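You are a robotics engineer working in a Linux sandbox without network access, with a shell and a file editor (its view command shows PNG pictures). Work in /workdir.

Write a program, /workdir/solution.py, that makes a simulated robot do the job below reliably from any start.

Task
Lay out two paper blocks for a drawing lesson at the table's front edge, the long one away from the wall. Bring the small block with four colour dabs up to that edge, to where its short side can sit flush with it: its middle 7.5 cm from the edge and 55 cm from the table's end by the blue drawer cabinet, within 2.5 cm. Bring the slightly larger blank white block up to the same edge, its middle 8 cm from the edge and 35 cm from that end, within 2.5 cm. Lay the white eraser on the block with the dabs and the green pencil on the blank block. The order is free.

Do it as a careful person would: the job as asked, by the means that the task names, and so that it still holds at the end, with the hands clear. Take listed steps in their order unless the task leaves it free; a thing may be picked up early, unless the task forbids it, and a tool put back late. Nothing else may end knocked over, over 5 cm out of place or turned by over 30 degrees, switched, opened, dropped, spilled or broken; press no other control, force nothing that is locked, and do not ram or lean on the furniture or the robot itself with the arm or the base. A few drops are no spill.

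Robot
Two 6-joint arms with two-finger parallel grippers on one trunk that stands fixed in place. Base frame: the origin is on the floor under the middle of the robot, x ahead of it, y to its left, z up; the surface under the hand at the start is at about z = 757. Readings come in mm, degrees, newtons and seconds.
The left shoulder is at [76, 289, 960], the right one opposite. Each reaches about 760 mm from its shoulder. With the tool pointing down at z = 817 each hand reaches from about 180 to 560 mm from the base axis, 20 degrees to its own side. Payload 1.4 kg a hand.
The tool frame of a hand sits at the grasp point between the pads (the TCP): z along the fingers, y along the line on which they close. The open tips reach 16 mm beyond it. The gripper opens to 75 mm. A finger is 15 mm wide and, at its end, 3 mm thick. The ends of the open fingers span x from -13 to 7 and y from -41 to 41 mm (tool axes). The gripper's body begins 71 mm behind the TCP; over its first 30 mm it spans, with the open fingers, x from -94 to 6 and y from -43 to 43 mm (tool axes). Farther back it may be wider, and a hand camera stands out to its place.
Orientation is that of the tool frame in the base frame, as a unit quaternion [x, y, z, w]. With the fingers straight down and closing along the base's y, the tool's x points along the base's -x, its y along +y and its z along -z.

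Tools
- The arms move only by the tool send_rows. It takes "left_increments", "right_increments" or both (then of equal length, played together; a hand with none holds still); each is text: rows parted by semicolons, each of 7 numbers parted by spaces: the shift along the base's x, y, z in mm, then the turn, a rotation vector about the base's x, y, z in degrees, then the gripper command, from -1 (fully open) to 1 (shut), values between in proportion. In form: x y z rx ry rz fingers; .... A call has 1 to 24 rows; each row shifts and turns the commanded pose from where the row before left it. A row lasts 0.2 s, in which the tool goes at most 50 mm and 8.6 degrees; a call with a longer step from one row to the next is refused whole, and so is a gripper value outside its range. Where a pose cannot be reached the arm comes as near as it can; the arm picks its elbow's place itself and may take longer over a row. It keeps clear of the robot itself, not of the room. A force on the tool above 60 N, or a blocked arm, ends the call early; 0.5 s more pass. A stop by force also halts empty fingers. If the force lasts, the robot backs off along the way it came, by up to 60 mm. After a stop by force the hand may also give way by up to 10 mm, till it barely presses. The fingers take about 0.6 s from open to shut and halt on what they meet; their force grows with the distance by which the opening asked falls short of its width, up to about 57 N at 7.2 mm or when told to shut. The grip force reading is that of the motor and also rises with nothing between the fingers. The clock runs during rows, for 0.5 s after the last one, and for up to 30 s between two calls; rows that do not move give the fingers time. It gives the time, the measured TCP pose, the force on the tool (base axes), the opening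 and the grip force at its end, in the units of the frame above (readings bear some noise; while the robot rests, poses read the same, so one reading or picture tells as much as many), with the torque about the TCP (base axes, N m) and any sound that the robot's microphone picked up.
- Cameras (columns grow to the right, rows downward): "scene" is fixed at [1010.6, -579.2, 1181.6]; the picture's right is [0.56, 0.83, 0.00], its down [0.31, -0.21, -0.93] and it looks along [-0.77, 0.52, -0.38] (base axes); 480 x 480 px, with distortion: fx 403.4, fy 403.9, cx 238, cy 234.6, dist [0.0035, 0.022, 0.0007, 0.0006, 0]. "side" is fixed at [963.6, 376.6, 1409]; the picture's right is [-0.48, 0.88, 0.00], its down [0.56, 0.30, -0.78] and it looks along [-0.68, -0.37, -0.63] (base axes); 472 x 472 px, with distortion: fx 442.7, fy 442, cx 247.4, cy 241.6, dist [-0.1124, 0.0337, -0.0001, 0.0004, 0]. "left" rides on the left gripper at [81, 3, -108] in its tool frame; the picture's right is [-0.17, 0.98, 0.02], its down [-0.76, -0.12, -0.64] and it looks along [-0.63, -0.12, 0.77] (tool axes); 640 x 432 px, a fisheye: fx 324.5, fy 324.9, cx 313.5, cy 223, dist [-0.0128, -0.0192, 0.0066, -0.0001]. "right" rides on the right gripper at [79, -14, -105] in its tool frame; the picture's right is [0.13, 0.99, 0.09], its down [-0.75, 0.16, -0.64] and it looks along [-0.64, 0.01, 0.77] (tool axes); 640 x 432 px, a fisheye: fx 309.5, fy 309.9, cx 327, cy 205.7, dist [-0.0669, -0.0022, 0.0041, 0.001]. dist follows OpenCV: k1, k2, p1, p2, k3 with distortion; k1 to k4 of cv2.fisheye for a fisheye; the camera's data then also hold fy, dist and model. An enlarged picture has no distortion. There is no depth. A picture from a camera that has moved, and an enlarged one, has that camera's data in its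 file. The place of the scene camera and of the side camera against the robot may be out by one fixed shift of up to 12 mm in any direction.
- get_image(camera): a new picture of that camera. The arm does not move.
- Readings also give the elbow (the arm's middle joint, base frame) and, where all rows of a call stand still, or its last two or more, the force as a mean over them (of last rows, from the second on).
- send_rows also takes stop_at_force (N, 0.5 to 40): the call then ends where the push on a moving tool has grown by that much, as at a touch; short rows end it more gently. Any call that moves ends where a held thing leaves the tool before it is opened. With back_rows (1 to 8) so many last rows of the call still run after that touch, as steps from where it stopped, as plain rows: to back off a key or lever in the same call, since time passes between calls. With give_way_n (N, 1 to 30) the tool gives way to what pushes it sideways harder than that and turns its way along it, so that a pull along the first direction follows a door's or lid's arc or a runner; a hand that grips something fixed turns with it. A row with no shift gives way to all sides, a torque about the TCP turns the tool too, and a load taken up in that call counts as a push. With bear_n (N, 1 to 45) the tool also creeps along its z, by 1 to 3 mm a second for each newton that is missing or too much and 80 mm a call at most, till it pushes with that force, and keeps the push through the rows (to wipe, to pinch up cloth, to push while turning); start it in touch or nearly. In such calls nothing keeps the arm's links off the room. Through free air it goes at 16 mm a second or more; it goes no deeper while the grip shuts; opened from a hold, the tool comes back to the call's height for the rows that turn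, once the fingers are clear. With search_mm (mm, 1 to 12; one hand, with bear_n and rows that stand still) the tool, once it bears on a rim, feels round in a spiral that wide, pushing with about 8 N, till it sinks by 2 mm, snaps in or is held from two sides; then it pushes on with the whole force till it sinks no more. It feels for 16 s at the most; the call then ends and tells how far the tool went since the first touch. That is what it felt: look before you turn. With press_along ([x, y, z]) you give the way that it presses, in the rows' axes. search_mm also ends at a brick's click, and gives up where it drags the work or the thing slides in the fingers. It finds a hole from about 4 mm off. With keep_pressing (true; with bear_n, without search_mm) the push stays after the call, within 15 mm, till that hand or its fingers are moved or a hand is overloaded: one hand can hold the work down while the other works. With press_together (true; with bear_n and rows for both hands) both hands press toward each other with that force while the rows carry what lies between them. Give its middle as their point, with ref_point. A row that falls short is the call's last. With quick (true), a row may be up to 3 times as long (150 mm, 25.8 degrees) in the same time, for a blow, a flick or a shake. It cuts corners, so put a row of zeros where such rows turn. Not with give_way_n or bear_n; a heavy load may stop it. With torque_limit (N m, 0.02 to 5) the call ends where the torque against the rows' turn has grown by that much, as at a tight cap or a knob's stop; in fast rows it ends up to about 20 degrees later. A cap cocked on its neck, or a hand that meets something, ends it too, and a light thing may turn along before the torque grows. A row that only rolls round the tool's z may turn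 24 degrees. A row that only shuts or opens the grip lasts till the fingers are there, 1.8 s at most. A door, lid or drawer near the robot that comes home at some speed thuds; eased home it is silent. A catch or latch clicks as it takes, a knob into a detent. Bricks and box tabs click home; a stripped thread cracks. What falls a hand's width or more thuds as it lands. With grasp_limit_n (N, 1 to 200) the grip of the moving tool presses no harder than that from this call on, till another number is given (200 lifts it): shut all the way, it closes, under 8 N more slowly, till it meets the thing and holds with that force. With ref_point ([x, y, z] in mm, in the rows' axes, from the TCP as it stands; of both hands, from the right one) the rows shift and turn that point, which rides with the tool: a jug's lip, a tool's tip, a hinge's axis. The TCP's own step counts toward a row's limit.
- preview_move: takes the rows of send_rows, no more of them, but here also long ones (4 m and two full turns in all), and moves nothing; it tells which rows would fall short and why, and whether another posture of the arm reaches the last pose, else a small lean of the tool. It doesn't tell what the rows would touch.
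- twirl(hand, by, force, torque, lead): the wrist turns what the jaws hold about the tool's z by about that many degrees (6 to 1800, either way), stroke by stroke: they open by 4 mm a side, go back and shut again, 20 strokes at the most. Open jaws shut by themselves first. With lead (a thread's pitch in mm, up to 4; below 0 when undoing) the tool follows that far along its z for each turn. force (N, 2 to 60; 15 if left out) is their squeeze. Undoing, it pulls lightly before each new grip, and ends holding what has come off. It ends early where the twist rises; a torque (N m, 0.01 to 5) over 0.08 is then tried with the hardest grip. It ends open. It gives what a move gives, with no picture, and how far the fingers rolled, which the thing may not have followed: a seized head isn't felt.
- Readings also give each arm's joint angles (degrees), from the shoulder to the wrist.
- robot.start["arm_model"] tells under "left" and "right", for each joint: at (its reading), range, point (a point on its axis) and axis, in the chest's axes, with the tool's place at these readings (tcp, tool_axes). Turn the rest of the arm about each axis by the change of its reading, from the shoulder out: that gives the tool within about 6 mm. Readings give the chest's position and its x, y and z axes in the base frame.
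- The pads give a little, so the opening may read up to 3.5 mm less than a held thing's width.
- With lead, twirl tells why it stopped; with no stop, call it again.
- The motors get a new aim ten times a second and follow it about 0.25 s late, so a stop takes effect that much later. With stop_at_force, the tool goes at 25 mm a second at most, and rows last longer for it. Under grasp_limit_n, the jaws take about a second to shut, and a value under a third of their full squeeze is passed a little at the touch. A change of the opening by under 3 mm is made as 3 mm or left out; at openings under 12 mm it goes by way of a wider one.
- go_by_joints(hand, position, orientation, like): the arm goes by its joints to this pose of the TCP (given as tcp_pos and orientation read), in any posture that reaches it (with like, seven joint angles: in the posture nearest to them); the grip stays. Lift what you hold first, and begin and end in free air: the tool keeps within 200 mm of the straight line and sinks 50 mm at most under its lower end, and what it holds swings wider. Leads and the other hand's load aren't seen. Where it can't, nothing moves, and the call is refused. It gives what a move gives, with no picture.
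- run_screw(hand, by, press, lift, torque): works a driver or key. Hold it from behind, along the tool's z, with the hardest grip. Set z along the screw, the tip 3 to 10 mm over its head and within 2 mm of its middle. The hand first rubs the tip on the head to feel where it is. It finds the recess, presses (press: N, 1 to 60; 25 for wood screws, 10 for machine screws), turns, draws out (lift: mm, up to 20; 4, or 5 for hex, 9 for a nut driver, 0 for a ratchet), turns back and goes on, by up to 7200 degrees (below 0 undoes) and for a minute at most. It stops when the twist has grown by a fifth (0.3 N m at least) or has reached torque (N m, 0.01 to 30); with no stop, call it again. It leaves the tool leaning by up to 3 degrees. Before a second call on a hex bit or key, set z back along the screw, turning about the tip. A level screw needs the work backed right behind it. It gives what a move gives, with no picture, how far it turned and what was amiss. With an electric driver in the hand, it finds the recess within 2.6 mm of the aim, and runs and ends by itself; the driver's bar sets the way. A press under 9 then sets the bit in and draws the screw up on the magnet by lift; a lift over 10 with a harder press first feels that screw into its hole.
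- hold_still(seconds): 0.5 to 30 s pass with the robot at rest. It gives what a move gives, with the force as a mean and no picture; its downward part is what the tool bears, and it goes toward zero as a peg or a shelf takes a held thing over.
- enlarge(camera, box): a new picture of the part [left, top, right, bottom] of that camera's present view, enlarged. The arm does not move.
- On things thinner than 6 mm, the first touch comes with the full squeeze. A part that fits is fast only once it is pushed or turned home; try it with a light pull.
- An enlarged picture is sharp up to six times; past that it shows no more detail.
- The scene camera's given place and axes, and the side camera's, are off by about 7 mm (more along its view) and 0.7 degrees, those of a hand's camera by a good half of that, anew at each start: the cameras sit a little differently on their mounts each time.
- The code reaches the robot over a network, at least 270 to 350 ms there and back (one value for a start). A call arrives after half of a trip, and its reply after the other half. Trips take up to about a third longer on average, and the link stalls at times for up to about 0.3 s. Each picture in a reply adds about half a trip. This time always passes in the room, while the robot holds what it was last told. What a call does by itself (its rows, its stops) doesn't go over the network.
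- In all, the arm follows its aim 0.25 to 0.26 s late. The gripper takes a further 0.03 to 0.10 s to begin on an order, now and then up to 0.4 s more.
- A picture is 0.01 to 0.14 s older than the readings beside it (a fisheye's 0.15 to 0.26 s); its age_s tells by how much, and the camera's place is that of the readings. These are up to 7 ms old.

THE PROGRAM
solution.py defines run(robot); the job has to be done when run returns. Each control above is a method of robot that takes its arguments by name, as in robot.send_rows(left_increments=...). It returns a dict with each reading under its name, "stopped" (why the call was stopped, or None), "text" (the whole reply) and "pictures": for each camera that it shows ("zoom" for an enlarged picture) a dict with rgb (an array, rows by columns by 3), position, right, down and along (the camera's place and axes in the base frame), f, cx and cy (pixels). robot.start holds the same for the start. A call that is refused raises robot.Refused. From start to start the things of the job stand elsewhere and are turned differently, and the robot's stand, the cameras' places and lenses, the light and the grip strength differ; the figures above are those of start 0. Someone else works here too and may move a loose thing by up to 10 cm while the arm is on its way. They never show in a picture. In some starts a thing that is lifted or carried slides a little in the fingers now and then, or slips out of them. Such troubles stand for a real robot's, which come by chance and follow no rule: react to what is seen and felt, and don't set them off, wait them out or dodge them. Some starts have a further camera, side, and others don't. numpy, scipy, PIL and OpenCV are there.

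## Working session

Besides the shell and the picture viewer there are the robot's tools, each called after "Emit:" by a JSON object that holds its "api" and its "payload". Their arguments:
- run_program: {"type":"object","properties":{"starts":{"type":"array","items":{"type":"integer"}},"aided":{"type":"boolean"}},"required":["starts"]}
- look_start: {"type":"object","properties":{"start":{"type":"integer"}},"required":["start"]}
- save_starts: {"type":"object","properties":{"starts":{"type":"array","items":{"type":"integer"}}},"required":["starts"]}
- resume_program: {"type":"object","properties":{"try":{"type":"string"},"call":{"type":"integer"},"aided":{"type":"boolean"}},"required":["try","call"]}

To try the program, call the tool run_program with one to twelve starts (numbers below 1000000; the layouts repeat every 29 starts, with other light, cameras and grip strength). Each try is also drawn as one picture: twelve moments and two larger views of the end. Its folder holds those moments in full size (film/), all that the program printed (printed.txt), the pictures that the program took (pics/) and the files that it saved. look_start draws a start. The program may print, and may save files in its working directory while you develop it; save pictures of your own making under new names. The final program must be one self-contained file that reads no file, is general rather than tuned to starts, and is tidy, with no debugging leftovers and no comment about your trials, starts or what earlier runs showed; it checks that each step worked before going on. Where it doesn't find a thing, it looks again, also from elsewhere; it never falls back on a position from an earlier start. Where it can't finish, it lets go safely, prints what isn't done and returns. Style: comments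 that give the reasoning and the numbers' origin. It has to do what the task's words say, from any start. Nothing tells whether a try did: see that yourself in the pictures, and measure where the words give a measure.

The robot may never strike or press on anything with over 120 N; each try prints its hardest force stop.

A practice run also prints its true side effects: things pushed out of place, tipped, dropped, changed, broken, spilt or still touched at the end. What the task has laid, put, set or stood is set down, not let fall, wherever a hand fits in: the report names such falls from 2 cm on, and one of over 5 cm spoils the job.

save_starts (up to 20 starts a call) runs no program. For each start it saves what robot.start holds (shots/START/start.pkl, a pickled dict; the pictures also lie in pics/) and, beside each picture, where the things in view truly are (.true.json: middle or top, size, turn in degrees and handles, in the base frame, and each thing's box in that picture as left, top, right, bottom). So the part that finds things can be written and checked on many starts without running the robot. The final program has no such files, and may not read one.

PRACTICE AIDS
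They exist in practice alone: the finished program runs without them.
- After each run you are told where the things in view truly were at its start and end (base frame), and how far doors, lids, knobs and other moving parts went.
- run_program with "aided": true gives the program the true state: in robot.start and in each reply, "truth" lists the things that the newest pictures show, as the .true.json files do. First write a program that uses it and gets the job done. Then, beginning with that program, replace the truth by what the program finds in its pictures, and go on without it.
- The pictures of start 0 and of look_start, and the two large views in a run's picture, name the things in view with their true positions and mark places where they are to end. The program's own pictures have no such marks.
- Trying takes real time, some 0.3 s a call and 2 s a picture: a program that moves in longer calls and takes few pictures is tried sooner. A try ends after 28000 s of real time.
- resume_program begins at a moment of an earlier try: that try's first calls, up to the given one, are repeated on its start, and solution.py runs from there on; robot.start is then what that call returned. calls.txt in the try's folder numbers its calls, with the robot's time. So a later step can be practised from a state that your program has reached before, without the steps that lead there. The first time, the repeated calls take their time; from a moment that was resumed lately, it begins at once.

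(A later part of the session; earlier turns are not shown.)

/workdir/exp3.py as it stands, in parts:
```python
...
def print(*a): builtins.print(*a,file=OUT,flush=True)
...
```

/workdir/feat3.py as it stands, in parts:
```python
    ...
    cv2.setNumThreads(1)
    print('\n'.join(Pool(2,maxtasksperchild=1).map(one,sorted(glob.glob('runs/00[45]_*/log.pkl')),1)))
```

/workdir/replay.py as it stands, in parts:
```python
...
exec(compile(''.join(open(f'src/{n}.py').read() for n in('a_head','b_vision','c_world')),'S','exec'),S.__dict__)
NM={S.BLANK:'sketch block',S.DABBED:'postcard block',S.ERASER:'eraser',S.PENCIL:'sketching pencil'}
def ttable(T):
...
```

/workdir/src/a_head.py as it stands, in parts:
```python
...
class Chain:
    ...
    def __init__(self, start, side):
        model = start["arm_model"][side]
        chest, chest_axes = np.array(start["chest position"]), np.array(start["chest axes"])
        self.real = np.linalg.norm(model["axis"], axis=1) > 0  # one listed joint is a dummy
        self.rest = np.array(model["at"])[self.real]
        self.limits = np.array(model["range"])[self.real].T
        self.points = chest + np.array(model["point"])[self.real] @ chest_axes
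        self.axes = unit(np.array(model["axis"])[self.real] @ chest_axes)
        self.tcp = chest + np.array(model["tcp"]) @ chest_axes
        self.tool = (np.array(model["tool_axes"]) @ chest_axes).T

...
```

```bash
cd /workdir && export OMP_NUM_THREADS=1 OPENBLAS_NUM_THREADS=1; cat > t6.py <<'E'
from replay import *
for f in sorted(glob.glob('runs/00[45]_*/log.pkl')):
    L=pickle.load(open(f,'rb')); o=f[5:-8]
    for a,b in zip(L[1:],L[2:]):
        if b['tag'].startswith('laid'):
            n='postcard block' if 'eraser' in b['tag'] else 'sketch block'; it=b['tag'][5:]
            o+=' | %s blk %s %.0f item %s'%(it[:3],np.subtract(b['all'][n]['centre'],a['all'][n]['centre'])[:2],b['all'][n]['yaw']-a['all'][n]['yaw'],np.subtract(b['all'][it]['centre'],b['all'][n]['centre']))
    print(o)
print(L[0]['arm_model']['left']['range'],L[0]['arm_model']['left']['at'],L[0]['arm_model']['left']['point'][0])
E
python3 t6.py; grep -h -E "^(PICK|DRAG)" runs/00[45]_*/out.txt | awk '{print $1,$2,$NF}' | sort | uniq -c | tr '\n' ';'; echo; grep -A32 "PICK sketching" runs/005_start24/out.txt | cut -c1-170; grep -h -o "out of reach.*" runs/005_start24/calls.txt | head -3; python3 - <<'E'
import pickle
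L=pickle.load(open('/workdir/runs/005_start24/log.pkl','rb'))
for r in L[1:]:
    if 'out of reach' in r['state']['text']: print(r['state']['text'][:400], list(r['state'])); break
E
```

```text
004_start0 | era blk [ 0. -3.] 0 item [ 1. -4. 10.] | ske blk [-3. -3.] 0 item [7. 7. 7.]
004_start12 | era blk [-1. -8.] 0 item [ 1. -7. 10.] | ske blk [ 2. 11.] 0 item [-2.  3.  7.]
004_start16 | era blk [-1. -3.] 0 item [ 1. -3. 10.] | ske blk [-6. -6.] 0 item [3. 4. 7.]
004_start25 | era blk [ 1. -6.] 0 item [-2.  1. 10.] | ske blk [3. 7.] 0 item [-3.  8.  8.]
004_start5 | era blk [0. 0.] 0 item [ 0. -2. 10.] | ske blk [2. 7.] 0 item [ 0. -2.  7.]
004_start9 | era blk [0. 0.] 0 item [-76. -85.   2.] | ske blk [ 4. 11.] 0 item [ 0. -6.  7.]
005_start10 | era blk [ -1. -14.] 2 item [ 37. -39.  10.] | ske blk [-3. -6.] 0 item [-1.  1.  7.]
005_start14 | era blk [-1.  9.] 1 item [ 109. -228.    2.] | ske blk [1. 0.] 0 item [-1.  2.  7.]
005_start23 | era blk [-1.  7.] 0 item [  9. -14.  10.] | ske blk [-4. -6.] 0 item [0. 1. 7.]
005_start24 | era blk [1. 9.] 0 item [ 11. -16.  10.] | ske blk [0. 0.] 0 item [-15.  11.   7.]
005_start27 | era blk [-2.  4.] 0 item [  6. -17.  10.] | ske blk [0. 1.] 0 item [ 3. -1.  8.]
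005_start28 | era blk [0. 0.] 0 item [ 3. -3. 10.] | ske blk [1. 4.] 0 item [71. 90.  0.]
005_start4 | era blk [0. 2.] 1 item [ 17. -18.  10.] | ske blk [0. 0.] 0 item [-2.  1.  8.]
005_start8 | era blk [0. 1.] 0 item [ -7. -16.  10.] | ske blk [-3. -7.] 1 item [5. 2. 7.]
[[-148.0, 173.0], [-88.0, 118.0], [0.0, 0.0], [2.0, 175.0], [-88.0, 88.0], [2.0, 178.0], [-118.0, 118.0]] [10.35, 6.77, 0.0, 109.95, 63.32, 90.34, 10.41] [60.0, 300.0, -40.9]
     10 DRAG postcard 0;      2 DRAG postcard 15;      2 DRAG postcard 21;      2 DRAG postcard 3;      4 DRAG postcard 9;     10 DRAG sketch 0;      4 DRAG sketch 18;      2 DRAG sketch 9;     18 PICK eraser 0;     14 PICK sketching 0;      2 PICK sketching 3;
PICK sketching pencil [567. 396. 770.] 98.0 lean 3
hover t 161.9 p [542.9 441.  883.7] err [-24.1  45.    3.7] [-0.1 -0.3  3.9] F [-6.8 -2.6 -1. ] T [-0.02, -0.02, -0.04] gap 0.0 43.6 None []
PICK sketching pencil [567. 396. 770.] 98.0 lean 3
hover t 163.9 p [547.1 442.8 827.7] err [-19.9  46.8   7.7] [ 0.3 -1.2  4. ] F [1.  0.5 1.8] T [-0.05, 0.05, -0.03] gap 31.9 0.1 None []
pre t 165.4 p [546.5 442.7 790.6] err [-20.5  46.7   5.6] [ 0.1 -0.9  4.1] F [-0.7 -0.8  2.6] T [-0.05, 0.06, -0.06] gap 31.9 0.1 None []
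  down t 166.5 p [555.5 414.8 785. ] err [-23.8  46.8   4. ] [-0.3 -0.5  4.3] F [-11.4  -3.    1.2] T [-0.03, 0.0, -0.06] gap 31.9 0.1 None []
  down t 167.5 p [563.8 404.4 780.7] err [-22.4  47.7   3.7] [-0.2 -0.7  4.3] F [-12.   -3.5   0.1] T [-0.04, -0.07, -0.04] gap 31.9 0.1 None []
  down t 168.6 p [565.2 404.9 779.4] err [-21.   48.2   6.4] [-0.1 -1.   4.3] F [5.8 2.  0.4] T [-0.04, 0.05, 0.0] gap 31.9 0.1 None []
  down t 169.6 p [565.9 404.8 777. ] err [-20.3  48.1   8. ] [-0.2 -1.   4.4] F [-0.6  0.4  0.5] T [-0.05, 0.06, 0.0] gap 31.9 0.1 None []
  down t 170.7 p [565.9 404.9 772.3] err [-20.3  48.2   7.3] [-0.2 -1.   4.4] F [-0.3  0.2  1.9] T [-0.05, 0.01, -0.05] gap 31.9 0.1 None []
  down t 171.7 p [566.3 405.2 769.4] err [-19.9  48.5   8.4] [-0.2 -1.   4.4] F [-5.8 -1.3  3. ] T [-0.04, 0.05, -0.03] gap 31.9 0.1 None []
  down t 172.7 p [566.4 405.  769.3] err [-19.8  48.3  12.3] [-0.1 -1.2  4.4] F [2.  0.9 3.9] T [0.0, 0.03, -0.02] gap 32.2 0.0 None []
  down t 173.7 p [566.3 405.1 769.3] err [-19.9  48.4  16.3] [-0.1 -1.2  4.4] F [4.5 0.9 5.1] T [0.01, 0.09, -0.01] gap 32.2 0.6 None []
shut t 178.0 p [556.8 402.3 768.1] err [-29.4  45.6  15.1] [-0.8  1.2  4.2] F [-2.   0.5  4.9] T [0.04, 0.16, -0.02] gap 6.5 36.3 None []
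lift t 179.7 p [559.4 403.1 798. ] err [-26.8  46.4 -10. ] [-0.8  0.9  4.5] F [ 0.1  0.9 -2.3] T [-0.05, -0.07, -0.02] gap 6.5 36.0 None []
HELD {'name': 'sketching pencil', 'centre': [563.0, 395.0, 786.0], 'size': [171.0, 8.0, 7.0], 'yaw': -76.0, 'tilt': 0, 'foot_top_z': [783.0, 789.0]} 6.5
carry t 184.7 p [374.  248.7 804.9] err [-23.   46.7  -3.1] [0.  1.1 5.2] F [ 6.1 -0.1 -1.8] T [-0.01, 0.09, 0.02] gap 6.5 36.1 None []
pre t 186.3 p [378.  248.1 794.6] err [-19.   46.1   4.6] [-0.4 -0.7  5.1] F [0.1 0.7 1.3] T [-0.02, 0.02, 0.0] gap 6.5 35.6 None []
  down t 187.3 p [385.7 221.2 788.2] err [-22.7  46.9   2.2] [-0.4 -0.3  4.8] F [-6.   2.7  2.3] T [-0.01, -0.01, -0.06] gap 6.5 36.2 None []
  down t 188.4 p [393.1 209.8 783.6] err [-22.1  47.    1.6] [-0.4 -0.3  4.8] F [-2.2  0.5  0.7] T [-0.04, -0.02, -0.03] gap 6.5 36.3 None []
  down t 189.5 p [393.3 209.9 783.2] err [-21.9  47.1   5.2] [-0.3 -0.3  4.7] F [-3.9  0.9  2. ] T [0.0, 0.01, -0.04] gap 6.5 36.7 None []
  down t 190.5 p [393.3 210.2 783.1] err [-21.9  47.4   9.1] [-0.3 -0.3  4.7] F [-3.   1.9  5.6] T [0.02, 0.3, -0.05] gap 6.5 35.9 None []
open t 192.3 p [393.5 210.  779. ] err [-21.7  47.2   5. ] [-0.5  0.   4.9] F [-3.1  1.8  2.4] T [-0.03, 0.0, 0.01] gap 31.4 0.1 None []
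up t 194.2 p [391.4 211.4 867.6] err [-23.8  48.6  -6.4] [0.  1.1 4.7] F [ 0.5  0.2 -1.9] T [-0.08, 0.0, 0.0] gap 31.4 0.0 None []
RESULT sketching pencil [-15.  11.   7.]
s2 t 197.1 p [312.9 115.4 999.3] err [-22.1  48.8  -5.7] [0.2 0.5 4.5] F [ 2.1 -0.3 -1.4] T [-0.04, 0.04, -0.06] gap 0.0 21.7 None []
t: 7.7
left_tcp_pos: [351.9, 111.8, 1005.3]
left_orientation: [0.133, 0.991, -0.003, 0.004]
left_wrist_force: [-5.3, 3.4, -3.1]
left_torque: [-0.03, -0.02, -0.01]
left_finger_gap: 0.0
left_gripper_force: 42.9
left_joint angles: [30.8, 27.0, 0.0, 65.2, 87.2, 89.9, 15.5]
left_elbow: [180.0, 228.0, 1194.9]
left hand out of reach, approached as far as the arm can: row 6 (row 6: joint 4 at its end (1 i ['stopped', 'text', 't', 'left_tcp_pos', 'left_orientation', 'left_wrist_force', 'left_torque', 'left_finger_gap', 'left_gripper_force', 'left_joint angles', 'left_elbow', 'left hand out of reach, approached as far as the arm can', 'right_tcp_pos', 'right_orientation', 'right_wrist_force', 'right_torque', 'right_finger_gap', 'right_gripper_force', 'right_joint angles', 'right_elbow', "left joints allow a turn about the tool's z of", 'chest position', 'chest axes', 'truth']
```

```bash
cd /workdir && for r in 004_start9:eraser 005_start14:eraser 005_start28:sketching; do echo == $r; grep -A40 "PICK ${r#*:}" runs/${r%:*}/out.txt | grep -E "^(PICK|pre|shut|lift|HELD|carry|RESULT|MOVED|  down)" | head -14 | cut -c1-150; done
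```

```text
== 004_start9:eraser
== 005_start14:eraser
PICK eraser [ 483. -299.  781.] -31.000000000000014 lean 0
PICK eraser [ 483. -299.  781.] -31.000000000000014 lean 0
pre t 132.0 p [ 486.4 -351.2  799.3] err [  3.4 -52.2   3.3] [-0.3 -1.  -4. ] F [-4.4  0.7  1.2] T [0.0, 0.03, 0.01] gap 45.3 0.0 None []
  down t 133.1 p [ 480.7 -325.5  788.6] err [ -0.3 -57.8  -3.4] [-0.6  0.  -4.2] F [ 8.4 -1.7 -0.4] T [0.07, 0.04, 0.08] gap 45.3 0.1 None []
  down t 134.1 p [ 482.9 -309.9  786.6] err [  0.6 -58.1  -1.4] [-1.3 -0.2 -4.1] F [ 5.4 -1.8  1.2] T [-0.03, -0.07, 0.0] gap 45.3 0.0 None []
  down t 135.2 p [ 483.2 -310.2  785.9] err [  0.9 -58.4   1.9] [-1.2 -0.4 -4.1] F [ 4.2 -0.9  0.4] T [0.03, -0.04, 0.01] gap 45.3 0.0 None []
MOVED eraser [  6.  26. -10.]
PICK eraser [ 489. -273.  781.] -16.0 lean 0
PICK eraser [ 489. -273.  781.] -16.0 lean 0
pre t 142.2 p [ 491.6 -324.4  800.7] err [  2.6 -51.4   4.7] [-0.2 -0.9 -4.2] F [1.5 0.5 1.9] T [-0.01, 0.06, 0.01] gap 45.6 0.0 None []
  down t 143.3 p [ 489.9 -301.1  794.9] err [  2.5 -58.9   2.9] [-0.7 -0.6 -4.4] F [ 7.  -1.4  1.3] T [0.07, -0.05, 0.02] gap 45.3 0.0 None []
  down t 144.4 p [ 489.9 -297.6  794.3] err [  3.  -72.3   6.3] [-2.5 -0.7 -4.8] F [-0.4 -5.9  4.5] T [0.13, -0.04, 0.04] gap 45.0 0.1 None []
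  down t 145.5 p [ 490.1 -297.3  794. ] err [  3.2 -72.   10. ] [-2.6 -0.7 -4.8] F [ 5.7 -4.9  5.9] T [0.1, 0.03, 0.04] gap 45.0 0.1 None []
shut t 150.5 p [ 494.3 -279.3  793.5] err [  7.4 -54.    9.5] [ 0.3 -2.2 -4.3] F [-2.8  0.5  2.4] T [0.03, -0.04, -0.02] gap 0.0 25.9 None []
== 005_start28:sketching
PICK sketching pencil [452. 277. 774.] 19.0 lean 0
PICK sketching pencil [452. 277. 774.] 19.0 lean 0
pre t 143.4 p [416.7 384.5 790.3] err [-35.3 107.5   1.3] [ 0.  -0.9  7.6] F [ 1.  -0.1  2.2] T [0.0, 0.03, -0.03] gap 31.9 0.0 None []
  down t 144.7 p [432.4 321.  786.3] err [-40.8 108.5   1.3] [-0.2 -0.4  7.7] F [-8.5 -0.8  0.3] T [-0.03, -0.02, -0.05] gap 31.9 0.0 None []
  down t 145.7 p [443.7 296.1 781. ] err [-41.2 110.    0. ] [-0.3 -0.4  8. ] F [-7.9 -1.3  2.4] T [-0.03, -0.01, 0.0] gap 31.9 0.0 None []
  down t 146.8 p [444.5 294.8 779.3] err [-40.4 108.7   2.3] [-0.3 -0.5  7.8] F [-4.3 -0.1  1.3] T [-0.09, -0.02, -0.03] gap 31.9 0.1 None []
  down t 147.8 p [444.5 294.9 779.1] err [-40.4 108.8   6.1] [-0.3 -0.4  7.8] F [-3.7  0.1  4. ] T [-0.05, -0.08, -0.03] gap 31.9 0.0 None []
shut t 152.2 p [446.7 295.6 774.6] err [-38.2 109.5   1.6] [ 0.  -0.7  7.8] F [-3.1  0.3  1.1] T [-0.02, -0.02, -0.01] gap 0.0 12.4 None []
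lift t 153.8 p [442.9 295.7 820.2] err [-42.  109.6  -7.8] [0.1 0.9 7.9] F [ 0.2 -0.1 -2.3] T [0.0, -0.07, 0.0] gap 0.0 13.0 None []
HELD {'name': 'sketching pencil', 'centre': [452.0, 279.0, 762.0], 'size': [171.0, 8.0, 7.0], 'yaw': 19.0, 'tilt': 60, 'foot_top_z': [757.0, 766.0]} 0
carry t 156.6 p [341.2 294.9 809.8] err [-38.8 108.9  -2.2] [-0.1  0.1  8.7] F [ 4.2  0.9 -1.2] T [0.03, 0.02, 0.03] gap 0.0 12.7 None []
pre t 158.2 p [344.1 295.2 797.3] err [-35.9 109.2   3.3] [-0.1 -1.   8.4] F [-3.5  1.   2.6] T [-0.05, 0.0, -0.02] gap 0.0 12.4 None []
  down t 159.4 p [362.  228.3 791.7] err [-39.5 107.8   1.7] [-0.4 -0.7  7.8] F [-4.4  2.   0.4] T [-0.03, -0.04, -0.06] gap 0.0 12.0 None []
  down t 160.4 p [374.  205.  787.7] err [-38.3 109.9   1.7] [-0.3 -0.5  7.9] F [-5.7  1.3  1.3] T [-0.08, -0.02, -0.04] gap 0.0 12.4 None []grep: runs/004_start9/out.txt: No such file or directory
```

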